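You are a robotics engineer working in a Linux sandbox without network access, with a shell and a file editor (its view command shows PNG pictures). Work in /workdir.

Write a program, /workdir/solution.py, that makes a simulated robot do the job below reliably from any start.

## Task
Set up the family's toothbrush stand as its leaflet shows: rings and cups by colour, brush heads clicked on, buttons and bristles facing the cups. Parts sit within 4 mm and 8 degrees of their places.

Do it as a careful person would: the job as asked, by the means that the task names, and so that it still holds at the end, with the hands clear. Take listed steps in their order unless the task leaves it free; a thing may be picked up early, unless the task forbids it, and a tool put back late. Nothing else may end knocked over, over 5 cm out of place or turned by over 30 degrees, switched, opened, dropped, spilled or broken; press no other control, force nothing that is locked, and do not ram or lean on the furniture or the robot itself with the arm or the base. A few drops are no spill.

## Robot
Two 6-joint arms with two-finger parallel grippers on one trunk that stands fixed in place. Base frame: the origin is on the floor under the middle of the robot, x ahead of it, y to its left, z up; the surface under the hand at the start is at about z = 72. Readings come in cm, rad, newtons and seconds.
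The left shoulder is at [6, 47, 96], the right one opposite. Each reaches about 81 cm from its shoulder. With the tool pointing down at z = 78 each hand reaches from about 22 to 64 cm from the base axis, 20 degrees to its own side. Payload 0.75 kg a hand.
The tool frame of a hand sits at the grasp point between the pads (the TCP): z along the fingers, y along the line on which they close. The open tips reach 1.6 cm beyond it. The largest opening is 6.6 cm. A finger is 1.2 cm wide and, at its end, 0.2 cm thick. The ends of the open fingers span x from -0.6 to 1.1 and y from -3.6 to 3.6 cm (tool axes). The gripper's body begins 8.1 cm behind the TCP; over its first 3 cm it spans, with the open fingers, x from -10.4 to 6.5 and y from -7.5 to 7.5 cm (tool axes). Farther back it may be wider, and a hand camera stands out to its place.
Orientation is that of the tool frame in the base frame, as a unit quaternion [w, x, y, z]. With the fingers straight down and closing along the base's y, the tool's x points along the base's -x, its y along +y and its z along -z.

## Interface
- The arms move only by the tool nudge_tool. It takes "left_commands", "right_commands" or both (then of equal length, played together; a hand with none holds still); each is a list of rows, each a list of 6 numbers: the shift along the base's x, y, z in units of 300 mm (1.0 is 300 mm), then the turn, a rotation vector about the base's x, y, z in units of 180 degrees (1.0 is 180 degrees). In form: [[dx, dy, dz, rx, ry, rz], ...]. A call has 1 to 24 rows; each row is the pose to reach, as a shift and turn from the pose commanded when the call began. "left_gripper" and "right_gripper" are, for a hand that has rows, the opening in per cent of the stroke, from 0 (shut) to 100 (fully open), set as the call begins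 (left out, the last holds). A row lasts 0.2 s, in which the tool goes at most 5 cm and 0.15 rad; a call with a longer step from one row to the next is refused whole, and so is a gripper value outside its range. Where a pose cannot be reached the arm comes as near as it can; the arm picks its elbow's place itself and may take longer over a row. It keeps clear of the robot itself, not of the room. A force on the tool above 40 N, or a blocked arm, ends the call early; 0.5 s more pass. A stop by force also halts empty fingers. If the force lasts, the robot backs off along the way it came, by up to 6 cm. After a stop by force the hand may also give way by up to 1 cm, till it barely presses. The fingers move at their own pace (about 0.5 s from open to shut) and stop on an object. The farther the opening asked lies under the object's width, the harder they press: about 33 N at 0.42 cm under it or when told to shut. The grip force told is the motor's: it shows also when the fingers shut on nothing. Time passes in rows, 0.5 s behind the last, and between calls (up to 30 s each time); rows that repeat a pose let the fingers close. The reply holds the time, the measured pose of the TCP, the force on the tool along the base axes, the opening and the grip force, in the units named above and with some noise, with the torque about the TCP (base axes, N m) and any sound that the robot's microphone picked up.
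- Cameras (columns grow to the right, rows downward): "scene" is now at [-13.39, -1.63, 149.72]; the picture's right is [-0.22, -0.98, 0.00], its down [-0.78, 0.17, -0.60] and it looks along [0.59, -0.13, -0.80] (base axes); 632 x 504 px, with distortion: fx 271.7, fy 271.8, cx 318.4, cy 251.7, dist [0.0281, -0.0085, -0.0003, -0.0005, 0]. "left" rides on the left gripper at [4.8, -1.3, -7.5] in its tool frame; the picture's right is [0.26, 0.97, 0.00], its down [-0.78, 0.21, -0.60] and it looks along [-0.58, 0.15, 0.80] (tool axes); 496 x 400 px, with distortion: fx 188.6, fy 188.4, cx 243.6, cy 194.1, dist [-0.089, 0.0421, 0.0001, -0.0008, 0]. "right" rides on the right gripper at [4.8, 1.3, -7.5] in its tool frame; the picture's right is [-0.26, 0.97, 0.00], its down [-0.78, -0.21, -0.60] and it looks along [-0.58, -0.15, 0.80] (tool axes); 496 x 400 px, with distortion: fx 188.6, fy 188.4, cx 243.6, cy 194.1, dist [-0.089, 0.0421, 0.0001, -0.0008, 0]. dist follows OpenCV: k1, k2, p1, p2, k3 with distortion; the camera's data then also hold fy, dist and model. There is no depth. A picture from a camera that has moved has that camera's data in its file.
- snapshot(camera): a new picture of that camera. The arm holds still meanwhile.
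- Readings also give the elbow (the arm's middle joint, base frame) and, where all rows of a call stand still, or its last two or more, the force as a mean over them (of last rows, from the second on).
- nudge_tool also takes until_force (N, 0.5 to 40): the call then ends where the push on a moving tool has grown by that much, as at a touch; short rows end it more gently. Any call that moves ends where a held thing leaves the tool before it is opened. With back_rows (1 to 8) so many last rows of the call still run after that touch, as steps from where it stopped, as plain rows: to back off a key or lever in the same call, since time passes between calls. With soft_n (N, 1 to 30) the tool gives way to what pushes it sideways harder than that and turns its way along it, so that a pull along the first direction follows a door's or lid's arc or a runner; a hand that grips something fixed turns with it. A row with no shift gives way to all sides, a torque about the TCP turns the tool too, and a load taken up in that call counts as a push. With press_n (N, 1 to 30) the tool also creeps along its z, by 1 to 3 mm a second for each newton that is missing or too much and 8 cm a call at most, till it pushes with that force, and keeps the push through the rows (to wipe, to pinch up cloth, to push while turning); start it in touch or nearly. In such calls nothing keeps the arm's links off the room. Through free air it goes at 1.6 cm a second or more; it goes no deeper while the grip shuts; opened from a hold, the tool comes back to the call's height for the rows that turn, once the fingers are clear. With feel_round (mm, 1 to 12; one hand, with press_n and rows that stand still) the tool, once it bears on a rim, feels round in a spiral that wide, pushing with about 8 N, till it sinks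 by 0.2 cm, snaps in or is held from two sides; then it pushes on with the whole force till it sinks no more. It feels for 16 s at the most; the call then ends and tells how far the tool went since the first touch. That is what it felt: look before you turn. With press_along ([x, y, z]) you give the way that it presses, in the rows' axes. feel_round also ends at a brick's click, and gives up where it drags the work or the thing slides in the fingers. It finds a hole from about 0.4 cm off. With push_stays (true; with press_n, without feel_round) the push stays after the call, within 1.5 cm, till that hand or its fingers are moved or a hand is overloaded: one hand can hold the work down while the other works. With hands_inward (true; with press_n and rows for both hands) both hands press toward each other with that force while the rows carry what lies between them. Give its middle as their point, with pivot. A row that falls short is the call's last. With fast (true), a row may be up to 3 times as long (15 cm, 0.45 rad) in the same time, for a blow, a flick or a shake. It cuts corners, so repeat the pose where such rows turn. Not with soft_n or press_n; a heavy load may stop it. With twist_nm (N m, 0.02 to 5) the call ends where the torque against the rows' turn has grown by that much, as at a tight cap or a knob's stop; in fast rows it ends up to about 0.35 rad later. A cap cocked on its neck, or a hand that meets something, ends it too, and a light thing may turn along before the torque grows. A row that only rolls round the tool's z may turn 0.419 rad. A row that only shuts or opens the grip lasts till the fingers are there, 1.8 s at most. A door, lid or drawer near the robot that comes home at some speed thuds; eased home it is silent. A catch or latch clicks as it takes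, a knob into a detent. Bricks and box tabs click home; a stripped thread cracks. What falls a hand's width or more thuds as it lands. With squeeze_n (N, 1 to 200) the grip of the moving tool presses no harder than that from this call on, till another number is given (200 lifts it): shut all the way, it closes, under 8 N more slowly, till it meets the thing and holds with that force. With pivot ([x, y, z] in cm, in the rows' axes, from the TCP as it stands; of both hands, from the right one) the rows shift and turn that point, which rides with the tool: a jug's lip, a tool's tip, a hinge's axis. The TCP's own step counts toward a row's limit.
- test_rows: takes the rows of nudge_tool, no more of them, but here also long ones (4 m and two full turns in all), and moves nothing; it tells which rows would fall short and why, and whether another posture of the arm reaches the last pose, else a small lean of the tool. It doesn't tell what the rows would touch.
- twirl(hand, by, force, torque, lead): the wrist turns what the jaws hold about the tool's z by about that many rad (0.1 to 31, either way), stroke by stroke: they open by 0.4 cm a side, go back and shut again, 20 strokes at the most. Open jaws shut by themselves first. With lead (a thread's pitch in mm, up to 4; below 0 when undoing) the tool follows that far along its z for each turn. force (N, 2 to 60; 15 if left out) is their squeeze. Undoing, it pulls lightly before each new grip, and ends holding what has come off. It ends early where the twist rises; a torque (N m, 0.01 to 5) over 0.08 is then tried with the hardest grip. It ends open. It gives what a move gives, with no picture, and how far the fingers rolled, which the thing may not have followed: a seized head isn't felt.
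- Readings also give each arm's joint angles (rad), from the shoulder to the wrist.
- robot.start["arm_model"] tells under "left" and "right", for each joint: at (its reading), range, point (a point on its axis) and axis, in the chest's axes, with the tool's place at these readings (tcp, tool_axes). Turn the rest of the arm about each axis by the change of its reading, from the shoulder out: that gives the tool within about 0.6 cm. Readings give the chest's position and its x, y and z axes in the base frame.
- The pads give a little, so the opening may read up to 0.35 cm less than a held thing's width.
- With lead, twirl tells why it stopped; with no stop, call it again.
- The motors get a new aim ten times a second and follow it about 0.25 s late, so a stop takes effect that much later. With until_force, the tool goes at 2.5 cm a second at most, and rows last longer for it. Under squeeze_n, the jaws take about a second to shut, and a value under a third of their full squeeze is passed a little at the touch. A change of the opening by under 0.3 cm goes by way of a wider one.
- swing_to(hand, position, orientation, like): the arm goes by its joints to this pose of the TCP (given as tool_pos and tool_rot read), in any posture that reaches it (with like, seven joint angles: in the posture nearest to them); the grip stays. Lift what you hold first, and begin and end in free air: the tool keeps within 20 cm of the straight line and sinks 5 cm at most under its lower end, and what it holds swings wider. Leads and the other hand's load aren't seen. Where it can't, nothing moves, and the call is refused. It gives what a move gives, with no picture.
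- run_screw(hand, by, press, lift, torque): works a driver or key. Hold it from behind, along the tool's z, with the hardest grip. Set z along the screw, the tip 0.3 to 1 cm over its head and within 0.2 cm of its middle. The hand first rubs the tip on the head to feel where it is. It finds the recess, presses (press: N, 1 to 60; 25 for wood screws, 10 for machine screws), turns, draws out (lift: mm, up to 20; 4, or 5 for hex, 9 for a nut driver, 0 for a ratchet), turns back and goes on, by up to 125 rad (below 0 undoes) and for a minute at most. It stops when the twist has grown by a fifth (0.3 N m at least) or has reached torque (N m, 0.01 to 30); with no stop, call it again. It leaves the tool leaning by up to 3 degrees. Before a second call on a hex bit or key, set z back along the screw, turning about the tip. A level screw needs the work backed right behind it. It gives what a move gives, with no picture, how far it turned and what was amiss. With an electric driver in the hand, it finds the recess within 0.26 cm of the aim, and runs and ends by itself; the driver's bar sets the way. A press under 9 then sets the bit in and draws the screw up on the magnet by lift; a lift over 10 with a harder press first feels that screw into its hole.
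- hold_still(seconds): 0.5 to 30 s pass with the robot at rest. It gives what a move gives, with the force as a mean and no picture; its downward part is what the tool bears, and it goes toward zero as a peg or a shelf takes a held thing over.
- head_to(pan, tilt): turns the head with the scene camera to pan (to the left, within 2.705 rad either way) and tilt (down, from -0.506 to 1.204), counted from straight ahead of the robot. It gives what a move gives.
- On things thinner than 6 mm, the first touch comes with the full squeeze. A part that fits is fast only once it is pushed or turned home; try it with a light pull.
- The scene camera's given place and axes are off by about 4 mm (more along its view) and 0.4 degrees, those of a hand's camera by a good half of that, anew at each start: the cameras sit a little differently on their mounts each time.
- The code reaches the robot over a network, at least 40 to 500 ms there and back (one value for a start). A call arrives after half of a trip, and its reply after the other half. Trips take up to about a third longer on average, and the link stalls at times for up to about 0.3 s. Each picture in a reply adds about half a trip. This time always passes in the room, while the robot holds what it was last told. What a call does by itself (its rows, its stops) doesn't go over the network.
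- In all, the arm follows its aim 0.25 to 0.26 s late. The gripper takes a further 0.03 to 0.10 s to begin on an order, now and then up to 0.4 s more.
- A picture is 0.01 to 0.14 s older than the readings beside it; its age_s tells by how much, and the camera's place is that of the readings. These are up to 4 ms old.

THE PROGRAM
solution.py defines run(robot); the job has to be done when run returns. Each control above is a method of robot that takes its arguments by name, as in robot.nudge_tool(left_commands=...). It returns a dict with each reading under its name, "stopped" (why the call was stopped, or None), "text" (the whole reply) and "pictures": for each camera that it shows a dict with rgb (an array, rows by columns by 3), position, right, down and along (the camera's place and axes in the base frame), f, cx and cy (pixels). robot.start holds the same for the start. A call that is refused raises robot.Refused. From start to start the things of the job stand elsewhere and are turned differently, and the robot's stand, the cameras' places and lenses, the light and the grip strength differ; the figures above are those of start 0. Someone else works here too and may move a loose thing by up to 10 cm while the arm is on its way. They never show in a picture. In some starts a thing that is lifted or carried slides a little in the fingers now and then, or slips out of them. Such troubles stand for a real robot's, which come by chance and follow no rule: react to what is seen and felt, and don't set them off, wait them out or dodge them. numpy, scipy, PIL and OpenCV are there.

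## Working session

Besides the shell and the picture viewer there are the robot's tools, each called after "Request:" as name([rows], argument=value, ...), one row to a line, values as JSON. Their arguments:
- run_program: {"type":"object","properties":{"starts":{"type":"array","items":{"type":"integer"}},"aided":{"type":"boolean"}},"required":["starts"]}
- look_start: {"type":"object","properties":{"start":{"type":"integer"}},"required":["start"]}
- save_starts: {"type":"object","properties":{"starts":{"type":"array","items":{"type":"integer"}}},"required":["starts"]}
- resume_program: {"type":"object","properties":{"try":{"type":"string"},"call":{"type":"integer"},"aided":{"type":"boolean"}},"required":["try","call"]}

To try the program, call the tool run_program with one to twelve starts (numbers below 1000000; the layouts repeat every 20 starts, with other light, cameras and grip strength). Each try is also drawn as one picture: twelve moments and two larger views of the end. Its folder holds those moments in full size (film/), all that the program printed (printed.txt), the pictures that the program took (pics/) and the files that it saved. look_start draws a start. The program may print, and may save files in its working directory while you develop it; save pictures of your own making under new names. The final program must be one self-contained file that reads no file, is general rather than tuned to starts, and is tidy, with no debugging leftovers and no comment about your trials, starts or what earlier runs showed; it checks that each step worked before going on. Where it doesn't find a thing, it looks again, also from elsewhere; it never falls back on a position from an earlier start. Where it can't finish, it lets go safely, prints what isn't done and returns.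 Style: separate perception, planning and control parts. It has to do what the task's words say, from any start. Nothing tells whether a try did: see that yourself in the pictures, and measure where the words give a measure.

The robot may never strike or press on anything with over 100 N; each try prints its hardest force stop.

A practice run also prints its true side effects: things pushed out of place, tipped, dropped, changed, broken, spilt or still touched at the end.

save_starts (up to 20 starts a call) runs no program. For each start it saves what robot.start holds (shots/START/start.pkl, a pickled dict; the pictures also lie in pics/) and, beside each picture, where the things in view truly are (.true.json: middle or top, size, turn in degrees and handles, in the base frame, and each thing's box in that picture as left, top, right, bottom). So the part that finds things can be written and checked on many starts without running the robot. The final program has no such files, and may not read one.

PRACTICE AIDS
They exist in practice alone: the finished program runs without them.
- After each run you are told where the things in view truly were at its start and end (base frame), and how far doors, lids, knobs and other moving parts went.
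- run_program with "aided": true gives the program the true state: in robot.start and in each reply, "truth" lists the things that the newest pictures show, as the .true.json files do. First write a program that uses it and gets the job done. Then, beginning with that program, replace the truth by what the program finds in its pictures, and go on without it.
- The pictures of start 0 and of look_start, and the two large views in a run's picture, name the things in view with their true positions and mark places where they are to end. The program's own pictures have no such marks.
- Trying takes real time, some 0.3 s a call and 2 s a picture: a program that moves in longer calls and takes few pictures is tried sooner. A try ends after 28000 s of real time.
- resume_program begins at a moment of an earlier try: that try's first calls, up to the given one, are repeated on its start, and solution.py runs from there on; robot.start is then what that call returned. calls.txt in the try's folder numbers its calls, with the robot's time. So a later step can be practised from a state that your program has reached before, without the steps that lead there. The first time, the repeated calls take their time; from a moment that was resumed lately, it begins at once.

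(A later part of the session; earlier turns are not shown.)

```bash
cd /workdir && cat src/c_camera.py src/d_fit.py
```

```text
# ======================================================================================
# Perception: cameras and their calibration
# ======================================================================================

TINTS = ("unseen",) + COLOURS + ("orange", "wood", "pale", "mat", "other")


def sample(image, pixels, method=cv2.INTER_LINEAR):
    grid = np.asarray(pixels, np.float32)
    flat = grid.reshape(-1, 2)
    padded = np.zeros((len(flat) // 512 + 1, 512, 2), np.float32)
    padded.reshape(-1, 2)[:len(flat)] = flat
    values = cv2.remap(image, padded, None, method, borderMode=cv2.BORDER_REPLICATE)
    return values.reshape(padded.size // 2, -1)[:len(flat)].reshape(grid.shape[:-1] + image.shape[2:])


def given_pose(picture):
    axes = np.array([picture["right"], picture["down"], picture["along"]], float).T
    return make_pose(picture["position"], Rotation.from_matrix(axes).as_matrix())


class Eye:
    """A camera and the errors of its given pose: its seat and, on an arm, the joints' zeros and the base's place."""

    def __init__(self, picture, model=None, tool=None):
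        self.model, self.gain = model, np.ones(3)
        self.mount = inverse(tool) @ given_pose(picture) if model else None
        self.spread = np.repeat([0.15, 0.004, 0.04, 0.04, 0.4] if model else [0.4, 0.007], 3)
        self.correct(np.zeros(len(self.spread)))

    def correct(self, errors):
        self.errors, self.zeros = errors, errors[6:12]
        self.chain = self.model.moved(errors[12:]) if self.model else None
        self.seat = self.mount @ twist(errors[:6]) if self.model else None


class View:
    """One picture, with its lens model and its corrected pose."""

    def __init__(self, picture, eye, joints=None, opening=None):
        self.rgb = np.ascontiguousarray(picture["rgb"], np.uint8)
        self.eye, self.opening, self.given = eye, opening, given_pose(picture)
        self.focal = picture["f"]
        self.matrix = np.array([[picture["f"], 0, picture["cx"]],
                                [0, picture.get("fy", picture["f"]), picture["cy"]], [0, 0, 1.0]])
        self.distortion = np.array(picture.get("dist", np.zeros(5)), float)
        self.joints = eye.model.refine(self.given @ inverse(eye.mount), joints) if eye.model else None
        self.features, self.screens = None, []
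        self.doubt = 0.03 if eye.chain else 0.15
        self.update()

    def update(self):
        eye = self.eye
        if eye.chain:
            self.tool = eye.chain.forward(self.joints + eye.zeros)
            self.pose = self.tool @ eye.seat
        else:
            self.pose = self.given @ twist(eye.errors)
        self.position = self.pose[:3, 3]

    def moved(self, shift, doubt):
        view = copy.copy(self)
        view.pose, view.position, view.doubt = shifted(self.pose, shift), self.position + shift, doubt
        return view

    def sensitivity(self):
        """How the camera shifts and turns with each of its eye's errors."""
        seat = np.kron(np.eye(2), self.pose[:3, :3])
        if not self.eye.chain:
            return seat
        return np.hstack([seat, self.eye.chain.jacobian(self.joints + self.eye.zeros, self.position), np.eye(6, 3)])

    def project(self, points):
        """Pixels of points; those behind or far beside the camera land outside the picture."""
        local = (np.asarray(points) - self.position) @ self.pose[:3, :3]
        depth = np.maximum(local[..., 2], 1e-3)
        x, y = np.clip(local[..., 0] / depth, -3, 3), np.clip(local[..., 1] / depth, -3, 3)
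        k1, k2, p1, p2, k3 = self.distortion
        r2 = x * x + y * y
        near = np.minimum(r2, 3.5)
        gain = 1 + near * (k1 + near * (k2 + near * k3))
        u = x * gain + 2 * p1 * x * y + p2 * (r2 + 2 * x * x)
        v = y * gain + p1 * (r2 + 2 * y * y) + 2 * p2 * x * y
        return np.stack([self.matrix[0, 0] * u + self.matrix[0, 2], self.matrix[1, 1] * v + self.matrix[1, 2]], -1)

    def local_rays(self, pixels):
        pixels = np.asarray(pixels, float).reshape(-1, 1, 2)
        flat = cv2.undistortPointsIter(pixels, self.matrix, self.distortion, None, None, (3, 25, 1e-8))
        return unit(np.c_[flat.reshape(-1, 2), np.ones(len(pixels))])

    def rays(self, pixels):
        return self.local_rays(pixels) @ self.pose[:3, :3].T

    def on_level(self, pixels, z):
        rays = self.rays(pixels)
        return self.position + rays * ((z - self.position[2]) / np.minimum(rays[:, 2:], -1e-3))

    def shows(self, pixels):
        """Which pixels lie in the picture and clear of the camera's own fingers."""
        height, width = self.rgb.shape[:2]
        u, v = np.rint(pixels[..., 0]).astype(int), np.rint(pixels[..., 1]).astype(int)
        inside = (u >= 2) & (v >= 2) & (u < width - 2) & (v < height - 2)
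        return inside & ~self.blocked[np.clip(v, 0, height - 1), np.clip(u, 0, width - 1)]

    def sees(self, points, screens=()):
        seen = self.shows(self.project(points))
        for screen in self.screens + list(screens):
            if seen.any():
                seen[seen] = ~screen.hides(points[seen], self.position)
        return seen

    @cached_property
    def balanced(self):
        return self.rgb * self.eye.gain.astype(np.float32)

    @cached_property
    def tints(self):
        """For each pixel, its index in TINTS."""
        smooth = cv2.GaussianBlur(self.balanced, (0, 0), 0.6)
        hue, saturation, value = cv2.split(cv2.cvtColor(smooth / 255, cv2.COLOR_RGB2HSV))
        warm = smooth[..., 0] > 0.95 * smooth[..., 2]
        rules = {"unseen": self.blocked | (value < 0.13),
                 "blue": (hue > 195) & (hue < 240) & (saturation > 0.26),
                 "pink": ((hue > 305) | (hue < 10)) & (saturation > 0.2),
                 "green": (hue > 90) & (hue < 170) & (saturation > 0.22),
                 "yellow": (hue < 68) & ((hue > 39) & (saturation > 0.4) | (hue > 34) & (saturation > 0.72)),
                 "orange": (hue < 32) & (saturation > 0.62),
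                 "wood": (hue > 18) & (hue < 50) & (saturation > np.where(value > 0.72, 0.17, 0.27)),
                 "pale": (saturation < 0.27) & (value > 0.36) & (warm | (value > 0.66)),
                 "mat": (saturation < 0.18) & (value > 0.28) & ~warm,
                 "other": np.ones_like(warm)}
        tints = np.select([rules[name] for name in TINTS], range(len(TINTS))).astype(np.uint8)
        tints[[0, -1]] = tints[:, [0, -1]] = 0
        return tints

    def tints_at(self, points):
        return sample(self.tints, self.project(points), cv2.INTER_NEAREST)

    @cached_property
    def blocked(self):
        mask = np.zeros(self.rgb.shape[:2], np.uint8)
        if self.eye.chain:
            for corners in Hand.fingers(self.opening):
                wires = [np.linspace(a, b, 8) for a, b in itertools.combinations(corners, 2)]
                local = apply(inverse(self.eye.seat), np.vstack(wires))
                local = local[local[:, 2] > 0.3 * np.linalg.norm(local, axis=1)]
                if len(local) > 2:
                    hull = cv2.convexHull((local[:, :2] / local[:, 2:]).astype(np.float32))[:, 0]
                    rim = np.linspace(hull, np.roll(hull, -1, axis=0), 6, axis=1).reshape(-1, 2)
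                    pixels = self.project(apply(self.pose, np.c_[rim, np.ones(len(rim))]))
                    cv2.fillPoly(mask, [np.rint(pixels).astype(np.int32)], 1)
        return cv2.dilate(mask, np.ones((5, 5))) > 0

    @cached_property
    def gradients(self):
        smooth = cv2.GaussianBlur(self.rgb.astype(np.float32), (0, 0), 0.5)
        return [cv2.Scharr(smooth, cv2.CV_32F, dx, 1 - dx, scale=1 / 32) for dx in (1, 0)]


class Calibration:
    """Finds the eyes' errors from features that several pictures share."""

    def __init__(self, eyes):
        self.eyes = list(eyes)
        self.views, self.pairs = [], []
        self.sift = cv2.SIFT_create(nfeatures=900, contrastThreshold=0.012)

    def add(self, view, partners=None):
        gray = cv2.cvtColor(view.rgb, cv2.COLOR_RGB2GRAY)
        mask = cv2.erode((~view.blocked).astype(np.uint8), np.ones((9, 9))) if view.eye.chain else None
        keys, words = self.sift.detectAndCompute(gray, mask)
        if words is None or len(keys) < 10:
            return
        rays = view.local_rays(np.array([k.pt for k in keys]) - 0.25)
        noise = np.maximum(1.0, np.array([k.size for k in keys]) / 4) * 0.3 / view.focal * np.sqrt(rays[:, 2] ** 3)
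        view.features = rays, np.sqrt(words / words.sum(axis=1, keepdims=True)), noise
        alike = sorted(self.views, key=lambda v: -v.pose[:3, 2] @ view.pose[:3, 2]
                       + np.linalg.norm(v.position - view.position) / 60)
        for other in alike[:partners]:
            if np.linalg.norm(other.position - view.position) > 2.5:
                self.match(view, other)
        self.views.append(view)

    def match(self, a, b):
        likeness = a.features[1] @ b.features[1].T
        rows, best = np.arange(len(likeness)), likeness.argmax(axis=1)
        mutual = likeness.argmax(axis=0)[best] == rows
        first = 1.0001 - likeness[rows, best]
        likeness[rows, best] = 0
        good = mutual & (first < 0.6 * (1.0001 - likeness.max(axis=1)))
        i, j = rows[good], best[good]
        if len(i) >= 12:
            self.pairs.append((a, b, a.features[0][i], b.features[0][j], np.hypot(a.features[2][i], b.features[2][j])))

    def solve(self, slack=60.0):
        """Makes matched rays meet; slack is the first tolerance, in units of the features' noise."""
        ends = np.cumsum([len(e.errors) for e in self.eyes])
        part = {e: slice(end - len(e.errors), end) for e, end in zip(self.eyes, ends)}
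        prior = np.concatenate([e.spread for e in self.eyes]) ** -2.0
        for step in range(int(np.log(slack) / np.log(1.3)) + 6):
            scale = max(1.5, slack / 1.3 ** step)
            errors = np.concatenate([e.errors for e in self.eyes])
            hessian, gradient, agreeing = np.diag(prior), prior * errors, dict.fromkeys(self.eyes, 0)
            moves = {v: v.sensitivity() for v in self.views}
            for a, b, rays_a, rays_b, noise in self.pairs:
                ra, rb, base = rays_a @ a.pose[:3, :3].T, rays_b @ b.pose[:3, :3].T, b.position - a.position
                normal_a, normal_b, cross = np.cross(base, ra), np.cross(rb, base), np.cross(ra, rb)
                norm = np.sqrt((normal_a ** 2 + normal_b ** 2).sum(axis=1) / 2 + 0.01 * base @ base) * noise
                miss = cross @ base / norm
                rows = np.zeros((len(miss), len(errors)))
                along = cross - np.outer(cross @ base, base) / (base @ base)
                rows[:, part[a.eye]] += np.c_[-along, np.cross(ra, normal_b)] @ moves[a]
                rows[:, part[b.eye]] += np.c_[along, np.cross(rb, normal_a)] @ moves[b]
                rows /= norm[:, None]
                weight = 0.3 / (1 + (miss / scale) ** 2) ** 2 / max(1.0, scale / 4) ** 2
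                hessian += rows.T @ (rows * weight[:, None])
                gradient += rows.T @ (miss * weight)
                for eye in {a.eye, b.eye}:
                    agreeing[eye] += int((np.abs(miss) < 2).sum())
            errors -= np.linalg.solve(hessian, gradient)
            for eye in self.eyes:
                eye.correct(errors[part[eye]].copy())
            for view in self.views:
                view.update()
        return agreeing


# ======================================================================================
# Perception: fitting a shape's edges to pictures
# ======================================================================================

def freedom(shift, turn, axes=np.eye(3)):
    """The expected shifts and turns along and about three axes, as columns of six numbers."""
    columns = np.kron(np.eye(2), axes) * np.r_[np.broadcast_to(shift, 3), np.broadcast_to(turn, 3)]
    return columns[:, np.abs(columns).sum(axis=0) > 0]


class Traces:
    """The picture edges found across each edge point of a shape, in one view."""

    STEP = 0.5

    def __init__(self, view, shape, pose, pivot, columns, reach, screens):
        points, tangents = shape.edges(apply(inverse(pose), view.position))
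        points, tangents = apply(pose, points), tangents @ pose[:3, :3].T
        seen = view.sees(points, screens)
        points, tangents = points[seen], tangents[seen]
        self.view, self.count, self.pixels = view, len(points), view.project(points)
        if self.count < 6:
            return
        along = unit(view.project(points + 0.01 * tangents) - self.pixels)
        self.normals = along[:, ::-1] * [1, -1]
        slope = np.stack([((view.project(points + 0.01 * axis) - self.pixels) * self.normals).sum(axis=1) / 0.01
                          for axis in np.eye(3)], -1)
        spoke = points - pose[:3, 3]
        spoke -= 0.9 * np.outer(spoke @ pose[:3, 2] - getattr(shape, "height", 0) / 2, pose[:3, 2])
        outward = np.sign((slope * spoke).sum(axis=1))
        self.rows = np.c_[slope, np.cross(points - pivot, slope)] @ columns
        self.nuisance = np.c_[slope * view.doubt, outward * 0.2]
        reach = np.clip(reach * np.median(np.linalg.norm(self.rows, axis=1)), 2, 40)
        self.offsets = np.arange(-int(reach / self.STEP) - 1, int(reach / self.STEP) + 2) * self.STEP
        spots = self.pixels[:, None] + self.normals[:, None] * self.offsets[:, None]
        gx, gy = (sample(g, spots, cv2.INTER_CUBIC) for g in view.gradients)
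        across = np.linalg.norm(gx * self.normals[:, :1, None] + gy * self.normals[:, 1:, None], axis=2)
        slant = np.linalg.norm(gx * along[:, :1, None] + gy * along[:, 1:, None], axis=2)
        left, mid, right = across[:, :-2], across[:, 1:-1], across[:, 2:]
        peak = (mid >= left) & (mid > right) & view.shows(spots[:, 1:-1])
        clean = np.maximum(mid - 1.2 * slant[:, 1:-1] - 1.5, 0) * peak
        self.strength = clean / (clean + 5)
        self.places = self.offsets[1:-1] + self.STEP * (right - left) / np.maximum(2 * (2 * mid - left - right), 1e-6) * peak

    def table(self, width):
        """For each point and each offset, how well a picture edge lies there."""
        table = self.strength.copy()
        for k in range(1, min(int(2.5 * width / self.STEP) + 1, table.shape[1])):
            fall = np.exp(-0.5 * (k * self.STEP / width) ** 2)
            table[:, k:] = np.maximum(table[:, k:], self.strength[:, :-k] * fall)
            table[:, :-k] = np.maximum(table[:, :-k], self.strength[:, k:] * fall)
        return np.pad(table, ((0, 0), (1, 1)))

    def score(self, table, trials):
        index = np.clip(np.rint((trials @ self.rows.T - self.offsets[0]) / self.STEP), 0, table.shape[1] - 1)
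        return table[np.arange(self.count), index.astype(int)].sum(axis=1)

    def nearest(self, expected, width):
        """The edge that best answers each point: its offset and its weight."""
        merit = self.strength * np.exp(-0.5 * ((self.places - expected[:, None]) / width) ** 2)
        best = (np.arange(self.count), merit.argmax(axis=1))
        return self.places[best], merit[best]


class Fit:
    """Moves a shape, within its freedom, till its edges lie on those in the views.

    support tells how well they then do, and mark how well the shape's front was seen.
    """

    def __init__(self, shape, pose, views, columns, pivot=None, screens=(), search=True):
        self.pose, self.support, self.count, self.slips, self.mark = pose, 0.0, 0, {}, 0.0
        self.covariance = columns @ columns.T
        pivot = apply(pose, shape.middle) if pivot is None else np.asarray(pivot)
        value = np.zeros(columns.shape[1])
        for reach in ((2.5, 0.6) if search else ()) + (0, 0, 0):
            traces = [Traces(v, shape, self.pose, pivot + columns[:3] @ value, columns, reach, screens) for v in views]
            self.traces = [t for t in traces if t.count >= 6]
            if not self.traces:
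                self.pose, self.support, self.count, self.slips = pose, 0.0, 0, {}
                return
            value = value + (self.search(value, reach / 2.5) if reach else self.settle(value))
            move = columns @ value
            self.pose = make_pose(pivot + move[:3], rotation(move[3:])) @ make_pose(-pivot) @ pose
        self.covariance = columns @ np.linalg.inv(self.hessian) @ columns.T

    @property
    def spread(self):
        return np.sqrt(np.linalg.eigvalsh(self.covariance[:3, :3])[-1])

    @property
    def merit(self):
        return self.support + 0.2 * self.mark

    def aligned(self, view):
        """The view, shifted so that the shape lies just where the view shows it."""
        return view.moved(-self.slips[view], 0.02) if view in self.slips else view

    def search(self, value, size):
        """Random trials round the best few so far, in ever closer rounds."""
        chance = np.random.default_rng(0)
        best = np.zeros((1, len(value)))
        scale = np.median(np.concatenate([np.linalg.norm(t.rows, axis=1) for t in self.traces]))
        sway = np.sqrt(np.mean(np.vstack([t.rows for t in self.traces]) ** 2, axis=0))
        for share in (1.2, 0.4, 0.2, 0.1, 0.05):
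            width = float(np.clip(0.2 * share * size * scale, 0.6, 2.0))
            steps = np.minimum(size, share * size * scale / np.maximum(sway, 1e-6)) if share < 1 else share * size
            trials = np.repeat(best, 500 // len(best) * (3 if share > 1 else 1), axis=0)
            trials = np.vstack([best, trials + chance.normal(size=trials.shape) * steps])
            merit = sum(t.score(t.table(width), trials) for t in self.traces) / sum(t.count for t in self.traces)
            merit -= 0.008 * ((trials + value) ** 2).sum(axis=1)
            best = trials[np.argsort(-merit)[:12]]
        return best[0]

    def settle(self, value):
        """Weighted least squares; each view may be off as a whole by its doubt."""
        step, slips = np.zeros(len(value)), [np.zeros(4) for _ in self.traces]
        for width in (1.3, 0.9, 0.7):
            hessian, gradient, parts, self.merits = np.eye(len(value)), -value.copy(), [], []
            for trace, slip in zip(self.traces, slips):
                place, weight = trace.nearest(trace.rows @ step + trace.nuisance @ slip, width)
                self.merits.append(weight)
                weight = weight / 0.6 ** 2
                own = np.linalg.inv(np.eye(4) + trace.nuisance.T @ (trace.nuisance * weight[:, None]))
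                shared = trace.rows.T @ (trace.nuisance * weight[:, None])
                pull = trace.nuisance.T @ (place * weight)
                hessian += trace.rows.T @ (trace.rows * weight[:, None]) - shared @ own @ shared.T
                gradient += trace.rows.T @ (place * weight) - shared @ own @ pull
                parts.append((own, shared, pull))
            step = np.linalg.solve(hessian, gradient)
            slips = [own @ (pull - shared.T @ step) for own, shared, pull in parts]
        self.hessian, self.count = hessian, sum(t.count for t in self.traces)
        self.support = float(np.concatenate(self.merits).mean())
        self.slips = {t.view: slip[:3] * t.view.doubt for t, slip in zip(self.traces, slips)}
        return step


def patient_fit(shape, pose, views, columns, **options):
    """A fit within the expected freedom or, where that does poorly, within a much wider one."""
    fit = Fit(shape, pose, views, columns, **options)
    wide = Fit(shape, pose, views, 3 * columns, **options) if fit.support < 0.45 else fit
    return wide if wide.support > fit.support + 0.05 else fit


def turn_to_mark(shape, pose, views, screens=(), reach=np.pi):
    """Turns a pose about its axis till the shape's mark lies as in the views; also gives how well it does.

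    The views that face the mark tell the turn most finely, and count most.
    """
    mark, back, patches = shape.mark, inverse(pose), []
    across, upward = (np.arange(-half, half + 0.01, 0.08) for half in mark.window[:2])
    for view in views:
        eye = apply(back, view.position)
        side = unit(np.cross(UP, eye - mark.middle))
        rise = np.cross(unit(eye - mark.middle), side)
        points = mark.middle + across[:, None] * side + upward[:, None, None] * rise
        points = points + np.cross(side, UP) * mark.window[2]
        seen = view.sees(apply(pose, points).reshape(-1, 3), screens).reshape(points.shape[:2])
        if seen.mean() > 0.5:
            pixel = np.linalg.norm(eye - mark.middle) / view.focal
            tone = np.clip(mark.tone(sample(view.balanced, view.project(apply(pose, points)))), 0, 1)
            patches.append((eye, points, tone, seen / (pixel + 0.05) ** 2, 0.6 * pixel / 0.08))

    def merit(angle, shares):
        turn, shared, own = rotation(UP * angle), 0.0, 1e-9
        for (eye, points, tone, weight, blur), share in zip(patches, shares):
            paint = cv2.GaussianBlur(mark.seen(eye @ turn, points @ turn).astype(np.float32), (0, 0), blur)
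            shared += share * (2 * paint * tone * weight).sum()
            own += share * ((paint ** 2 + tone ** 2) * weight).sum()
        return shared / own

    coarse = max(np.arange(-reach, reach + 0.01, rad(10)), key=lambda angle: merit(angle, np.ones(len(patches))))
    facing = [np.exp(-(wrap(np.arctan2(eye[1], eye[0]) - coarse) / rad(30)) ** 2) + 0.02 for eye, *_ in patches]
    angles = coarse + rad(np.arange(-16, 17, 2))
    merits = np.array([merit(angle, facing) for angle in angles])
    weights = np.maximum(merits - merits.max() + 0.02, 0)
    return pose @ upright((0, 0, 0), angles @ weights / weights.sum()), merits.max()
```

```bash
cd /workdir && cat src/e_find.py
```

```text
# ======================================================================================
# Perception: finding the stand and the parts
# ======================================================================================

def balance_colours(views):
    """Sets each eye's gain so that the tray's grey mat looks the same to all."""
    middle = np.array([(x, y, 72.5) for x in range(32, 52) for y in range(-18, 19)], float)
    for eye in {view.eye for view in views}:
        rgb = np.vstack([sample(v.rgb, v.project(middle[v.sees(middle)])) for v in views if v.eye is eye]).astype(float)
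        grey = rgb[(rgb[:, 0] < 1.08 * rgb[:, 2]) & (np.ptp(rgb, axis=1) < 0.25 * rgb[:, 1]) & (rgb[:, 1] > 55)]
        if len(grey) > 50:
            darker = grey[grey[:, 1] < 1.25 * np.percentile(grey[:, 1], 35)]
            eye.gain = np.array([108, 113, 118]) / darker[:, 1].mean() / np.median(darker / darker[:, 1:2], axis=0)


def resting(shape, turn):
    """The pose in which a shape, turned about so, rests on the level z = 0 with its middle over the origin."""
    across = np.cross(UP, turn[:, 2])
    turns = [rotation(across * pitch) @ turn for pitch in rad(np.arange(-8, 9))]
    turn = min(turns, key=lambda t: t[2] @ shape.middle - (shape.cloud @ t[2]).min())
    return make_pose(np.r_[-turn[:2] @ shape.middle, -(shape.cloud @ turn[2]).min()], turn)


def contrast(within, round_about):
    return within / within.sum() - round_about / round_about.sum()


class Votes:
    """For each cell of a grid over the table, the share of the views that see each tint there."""

    CELL = 0.45

    def __init__(self, views, floor, layers):
        """floor gives the height of the lowest layer at the grid's points."""
        x, y = np.meshgrid(np.arange(18, 82, self.CELL), np.arange(-58, 54, self.CELL), indexing="ij")
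        self.base = np.stack([x, y, 0 * x], -1)
        self.base[..., 2] = floor(self.base)
        self.cells = self.base + UP * self.CELL * np.arange(layers)[:, None, None, None]
        counts = np.zeros((len(TINTS),) + self.cells.shape[:3], np.uint8)
        for view in views:
            tints = np.array([view.tints_at(layer) for layer in self.cells])
            for index, count in enumerate(counts):
                count += tints == index
        self.seen = len(views) - counts[0]
        self.shares = {name: count / (self.seen + np.float32(0.7)) for name, count in zip(TINTS, counts)}

    def match(self, tint, kernel):
        return sum(cv2.filter2D(layer, -1, weights, borderType=cv2.BORDER_CONSTANT)
                   for layer, weights in zip(self.shares[tint], kernel) if weights.any())

    def offsets(self, reach, layers):
        steps = np.arange(-int(reach / self.CELL), int(reach / self.CELL) + 1) * self.CELL
        z, x, y = np.meshgrid(np.arange(layers) * self.CELL, steps, steps, indexing="ij")
        return np.stack([x, y, z], -1)

    def candidates(self, shape, tint, poses, count):
        """The best places for a shape that is of the tint within and of other tints round about."""
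        scores = []
        for pose in poses:
            local = apply(inverse(pose), self.offsets(shape.extent + 1.5, len(self.cells)) + UP * self.CELL)
            distance = shape.distance(local)
            within = (distance < 0.02) & (local[..., 2] > shape.plain[0]) & (local[..., 2] < shape.plain[1])
            round_about = (distance > 0.45) & (distance < 1.2)
            if shape is RING and pose[2, 2] > 0.9:
                within &= distance > -0.6
                round_about[2:] = False
            scores.append(self.match(tint, contrast(within, round_about)))
        best, which = np.max(scores, axis=0), np.argmax(scores, axis=0)
        peaks = np.argwhere(best >= cv2.dilate(best, np.ones((7, 7))))
        peaks = sorted(map(tuple, peaks), key=lambda cell: -best[cell])[:count]
        return [(best[cell], shifted(poses[which[cell]], self.base[cell] - UP * self.CELL)) for cell in peaks]

    def forget(self, part):
        near = np.linalg.norm(self.base[..., :2] - part.middle[:2], axis=-1) < part.shape.extent + 1
        cells = np.zeros(self.seen.shape, bool)
        cells[:, near] = part.distance(self.cells[:, near]) < 0.6
        self.shares[part.colour][cells] = 0

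    def clutter(self, world):
        """Points on what else stands about: holders on the tray, cloths beside it and the leaflet behind it."""
        inside, local = world.inside_tray(self.base), apply(inverse(world.stand), self.base)
        holders = (self.shares["wood"][1] > 0.5) & (inside > 1.2) & ~world.on_stand(self.base, 1.0)
        cloths = (sum(self.shares[tint][2] for tint in COLOURS) > 0.72) & (inside < -1)
        leaflet = (self.shares["pale"][1] > 0.7) & (inside < -2) & (local[..., 0] > 5) & (np.abs(local[..., 1]) < 20)
        for part in world.known():
            cloths &= part.distance(self.cells[2]) > 2
            leaflet &= part.distance(self.cells[1]) > 1.5
        leaflet = cv2.morphologyEx(leaflet.astype(np.uint8), cv2.MORPH_OPEN, np.ones((1, 9))) > 0
        leaflet &= ~np.roll(leaflet, 1, axis=0)
        lean = UP + 0.2 * world.stand[:3, 0]
        points = np.vstack([self.cells[1][holders], self.cells[5][cloths]] + [self.base[leaflet] + lean * z for z in range(22)])
        return points[np.unique(np.floor(points / 0.9), axis=0, return_index=True)[1]]


def find_stand(world, views):
    """Finds the stand by its rows of coloured labels and socket rims, and then the tray's outline."""
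    votes = Votes(views, lambda points: 71.0, 15)
    x, y, _ = np.moveaxis(votes.offsets(3.5, 1)[0], -1, 0)
    label, rim, marks = np.maximum(np.abs(x) - 0.6, np.abs(y) - 2.2), np.abs(np.hypot(x, y) - 1.77) - 0.2, []
    for colour, place in zip(COLOURS, STAND.PLACES):
        for edge, ahead, lift in ((label, STAND.LABELS, 0), (rim, 0, 2)):
            kernel = contrast(edge < 0, (edge > 0.4) & (edge < 1))
            answer = [cv2.filter2D(layer, -1, kernel) for layer in votes.shares[colour][lift:lift + 13]]
            marks.append((np.array([ahead, place, 0]), np.sqrt(np.maximum(answer, 0))))
    best = (0, None)
    for yaw in rad(np.arange(-36, 37, 2)):
        score = np.mean([np.roll(answer, np.rint(-rotation(UP * yaw) @ spot / votes.CELL).astype(int)[:2], axis=(1, 2))
                         for spot, answer in marks], axis=0)
        cell = np.unravel_index(score.argmax(), score.shape)
        if score[cell] > best[0]:
            best = score[cell], upright(votes.cells[cell] - UP * STAND.DECK, yaw)
    fit = Fit(STAND, best[1], views, freedom(0.3, (0, 0, 0.025))) if best[0] > 0.2 else None
    print("stand", best[0], fit and fit.support)  #DBG
    if not fit or fit.support < 0.3:
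        raise Trouble("the stand wasn't found")
    world.stand = fit.pose
    votes = Votes(views, lambda points: world.stand[2, 3] + STAND.TRAY, 1)
    mat = (votes.shares["mat"][0] > 0.3) | world.on_stand(votes.base)
    mat = cv2.morphologyEx(mat.astype(np.uint8), cv2.MORPH_OPEN, np.ones((5, 5)))
    _, regions, sizes, _ = cv2.connectedComponentsWithStats(mat)
    local = apply(inverse(world.stand), votes.base[regions == 1 + sizes[1:, cv2.CC_STAT_AREA].argmax()])
    low, high = np.percentile(local, [0.3, 99.7], axis=0)
    world.tray, world.tray_size = world.stand @ make_pose((low + high) / 2), (high - low)[:2] / 2 + 0.9


def best_views(views, pose, shape, screens, count=7):
    points = apply(pose, shape.cloud[::max(1, len(shape.cloud) // 20)])
    worth = [v.sees(points, screens).mean() * v.focal / np.linalg.norm(v.position - points.mean(axis=0)) for v in views]
    return [views[i] for i in np.argsort(worth)[::-1][:count] if worth[i] > 0]


def screens_near(world, pose, *but):
    return [world] + [p for p in world.known(*but) if np.linalg.norm((p.middle - pose[:3, 3])[:2]) < 16]


def find_front(fit, shape, views, screens):
    """Turns a fit to the shape's mark, if the views show it."""
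    if shape.mark and fit.count:
        turned, fit.mark = turn_to_mark(shape, fit.pose, [fit.aligned(view) for view in views], screens)
        if fit.mark > 0.3:
            fit.pose = turned
    return fit


def locate(world, part, pose, views, doubt=0.3, front=True):
    """Fits a part that rests about at pose."""
    shape, screens = part.shape, screens_near(world, pose, part)
    views = best_views(views, pose, shape, screens)
    level = lean_of(pose) < 0.06 and (part.seated or not world.on_stand(pose[:3, 3], shape.radius))
    if shape is RING:
        level &= abs(world.inside_tray(pose[:3, 3])) > 1.5
        columns = freedom((doubt, doubt, 0.06 if level else doubt), np.array([1, 1, 0]) * (0.01 if level else 0.6 * doubt), pose[:3, :3])
    elif level:
        columns = freedom((doubt, doubt, 0.06), (0.008, 0.008, 0.8 * doubt * (shape is TUBE and front)))
    else:
        columns = freedom(doubt, 0.3 * doubt * np.array([1, 1, 2 * (shape is TUBE and front)]), pose[:3, :3])
    fit = Fit(shape, pose, views, columns, screens=screens)
    return find_front(fit, shape, views, screens) if front else fit


def locate_held(world, part, tool, views):
    """Fits a part between the fingers, where it may have slid along the pads or swung about their axis."""
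    columns = freedom((0.35, 0.08, 0.35), (0.012, 0.12 if len(views) > 1 else 0.04, 0.012), tool[:3, :3])
    if part.shape is TUBE and len(views) > 1:
        columns = np.c_[columns, np.r_[0, 0, 0, 0.1 * part.pose[:3, 2]]]
    return patient_fit(part.shape, part.pose, views, columns, pivot=apply(tool, (0.3, 0, 0.6)),
                       screens=screens_near(world, part.pose, part))


def locate_goal(world, part, views):
    """Where the part's place is by these views, and the views aligned on what bears it."""
    handle, goal = world.bearer(part), world.goal(part)
    if handle:
        fit = Fit(HANDLE, handle.pose, views, freedom(0.25, (0.008, 0.008, 0)), screens=screens_near(world, goal, handle))
    else:
        fit = Fit(STAND, world.stand, views, freedom(0.25, (0, 0, 0.006)), pivot=goal[:3, 3], screens=screens_near(world, goal))
    print("   goal fit %.2f n %d spread %.2f" % (fit.support, fit.count, fit.spread), (world.goal(part, bearer=fit.pose) - goal)[:3, 3].round(2), [s.round(2) for s in fit.slips.values()])  #DBG
    if fit.support < 0.25:
        return goal, views
    return world.goal(part, bearer=fit.pose), [fit.aligned(view) for view in views]


def locate_seated(world, part, views):
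    """Fits a part that should sit in its place; its pose is told as it lies to what bears it."""
    goal, views = locate_goal(world, part, [view.moved(np.zeros(3), 0.2) for view in views])
    screens = screens_near(world, goal, part)
    columns = freedom(0.2, (0.1, 0.1, 0) if part.shape is RING else (0.02, 0.02, 0.1 * (part.shape is TUBE)))
    fit = patient_fit(part.shape, upright(goal[:3, 3], yaw_of(part.pose)), views, columns, screens=screens)
    find_front(fit, part.shape, views, screens)
    fit.pose = shifted(fit.pose, (world.goal(part) - goal)[:3, 3])
    return fit


def presence(world, part, view):
    """The share of a part's outline that a view shows in the part's tint; None if the view can't tell."""
    shape = part.shape
    cloud = shape.cloud[(shape.cloud[:, 2] >= shape.plain[0]) & (shape.cloud[:, 2] <= min(shape.plain[1], SHOULDER))]
    points = apply(part.pose, cloud[::max(1, len(cloud) // 60)])
    seen = view.sees(points, [world] + world.known(part))
    if seen.mean() < 0.6 or np.linalg.norm(view.position - part.middle) > view.focal * shape.radius / (6 if view.eye.chain else 1.8):
        return None
    tinted = cv2.dilate((view.tints == TINTS.index(part.colour)).astype(np.uint8), np.ones((3, 3)))
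    return sample(tinted, view.project(points[seen]), cv2.INTER_NEAREST).mean()


def gone(world, parts, views):
    """Those of the parts that these views should show and don't."""
    shares = {part: [share for view in views if (share := presence(world, part, view)) is not None] for part in parts}
    if any(s and min(s) < 0.5 for s in shares.values()): print("   presence", " ".join("%s%s:%s" % (p.shape.kind[:2], p.colour[0].upper() * (p.colour != "pale"), "/".join("%.0f" % (x * 10) for x in s)) for p, s in shares.items() if s and min(s) < 0.5))  #DBG
    return [part for part, seen in shares.items() if seen and max(seen) < 0.25]


def standing_poses(shape):
    return [upright((0, 0, 0), rad(yaw)) for yaw in (range(0, 180, 20) if shape is TUBE else [0])]


def lying_poses(shape):
    return [resting(shape, rotation(UP * rad(yaw)) @ rotation([0, np.pi / 2, 0])) for yaw in range(0, 360, 15)]


def apart(world, part, pose):
    """Whether no other part is known to be where this one would be."""
    return all(other.distance(apply(pose, part.shape.middle)) > 0 for other in world.known(part) if other is not world.bearer(part))


def find_standing(world, part, votes, views):
    """The pose of a part that plainly stands on the tray or the table, or None."""
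    for score, pose in votes.candidates(part.shape, part.colour, standing_poses(part.shape), 6):
        if score > 0.15 and not world.on_stand(pose[:3, 3]):
            fit = locate(world, part, pose, views)
            print("  cand", part, "%.2f sup %.2f mark %.2f n %d" % (score, fit.support, fit.mark, fit.count), fit.pose[:3, 3].round(1))  #DBG
            if fit.merit > 0.45 and apart(world, part, fit.pose):
                return fit.pose
    return None


def find_anyhow(world, part, votes, views):
    """The likeliest pose of a part that may stand, lie or have dropped into its place, or None."""
    options = (votes.candidates(part.shape, part.colour, standing_poses(part.shape), 4)
               + votes.candidates(part.shape, part.colour, lying_poses(part.shape), 10))
    if world.has_place(part.shape, part.place):
        options.append((0.3, world.goal(part)))
    best = (0, None)
    for score, pose in options:
        if score > 0.15:
            fit = locate(world, part, pose, views)
            print("  more", part, "%.2f sup %.2f mark %.2f n %d lean %.0f" % (score, fit.support, fit.mark, fit.count, np.degrees(lean_of(fit.pose))), fit.pose[:3, 3].round(1))  #DBG
            likely = fit.merit > 0.45 or score > 0.4 and fit.support > 0.33 and not world.on_stand(pose[:3, 3])
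            if likely and fit.merit + score / 2 > best[0] and apart(world, part, fit.pose):
                best = fit.merit + score / 2, fit.pose
    return best[1]


def find_parts(world, views):
    """Finds each loose part anew where it was or else anywhere, and notes what else is about."""
    for part in world.known():
        if not part.seated:
            fit = locate(world, part, part.pose, views)
            part.pose, part.faint = (fit.pose, part.faint) if fit.merit > 0.42 else (None, False)
    votes = Votes(views, lambda points: world.ground(points) + Votes.CELL, 34)
    for part in world.known():
        votes.forget(part)
    for find, shape in itertools.product((find_standing, find_anyhow), (CUP, TUBE, HANDLE, HEAD, RING)):
        for part in world.parts:
            if part.shape is shape and part.pose is None:
                part.pose = find(world, part, votes, views)
                if part.pose is not None:
                    votes.forget(part)
    world.clutter = votes.clutter(world)
```

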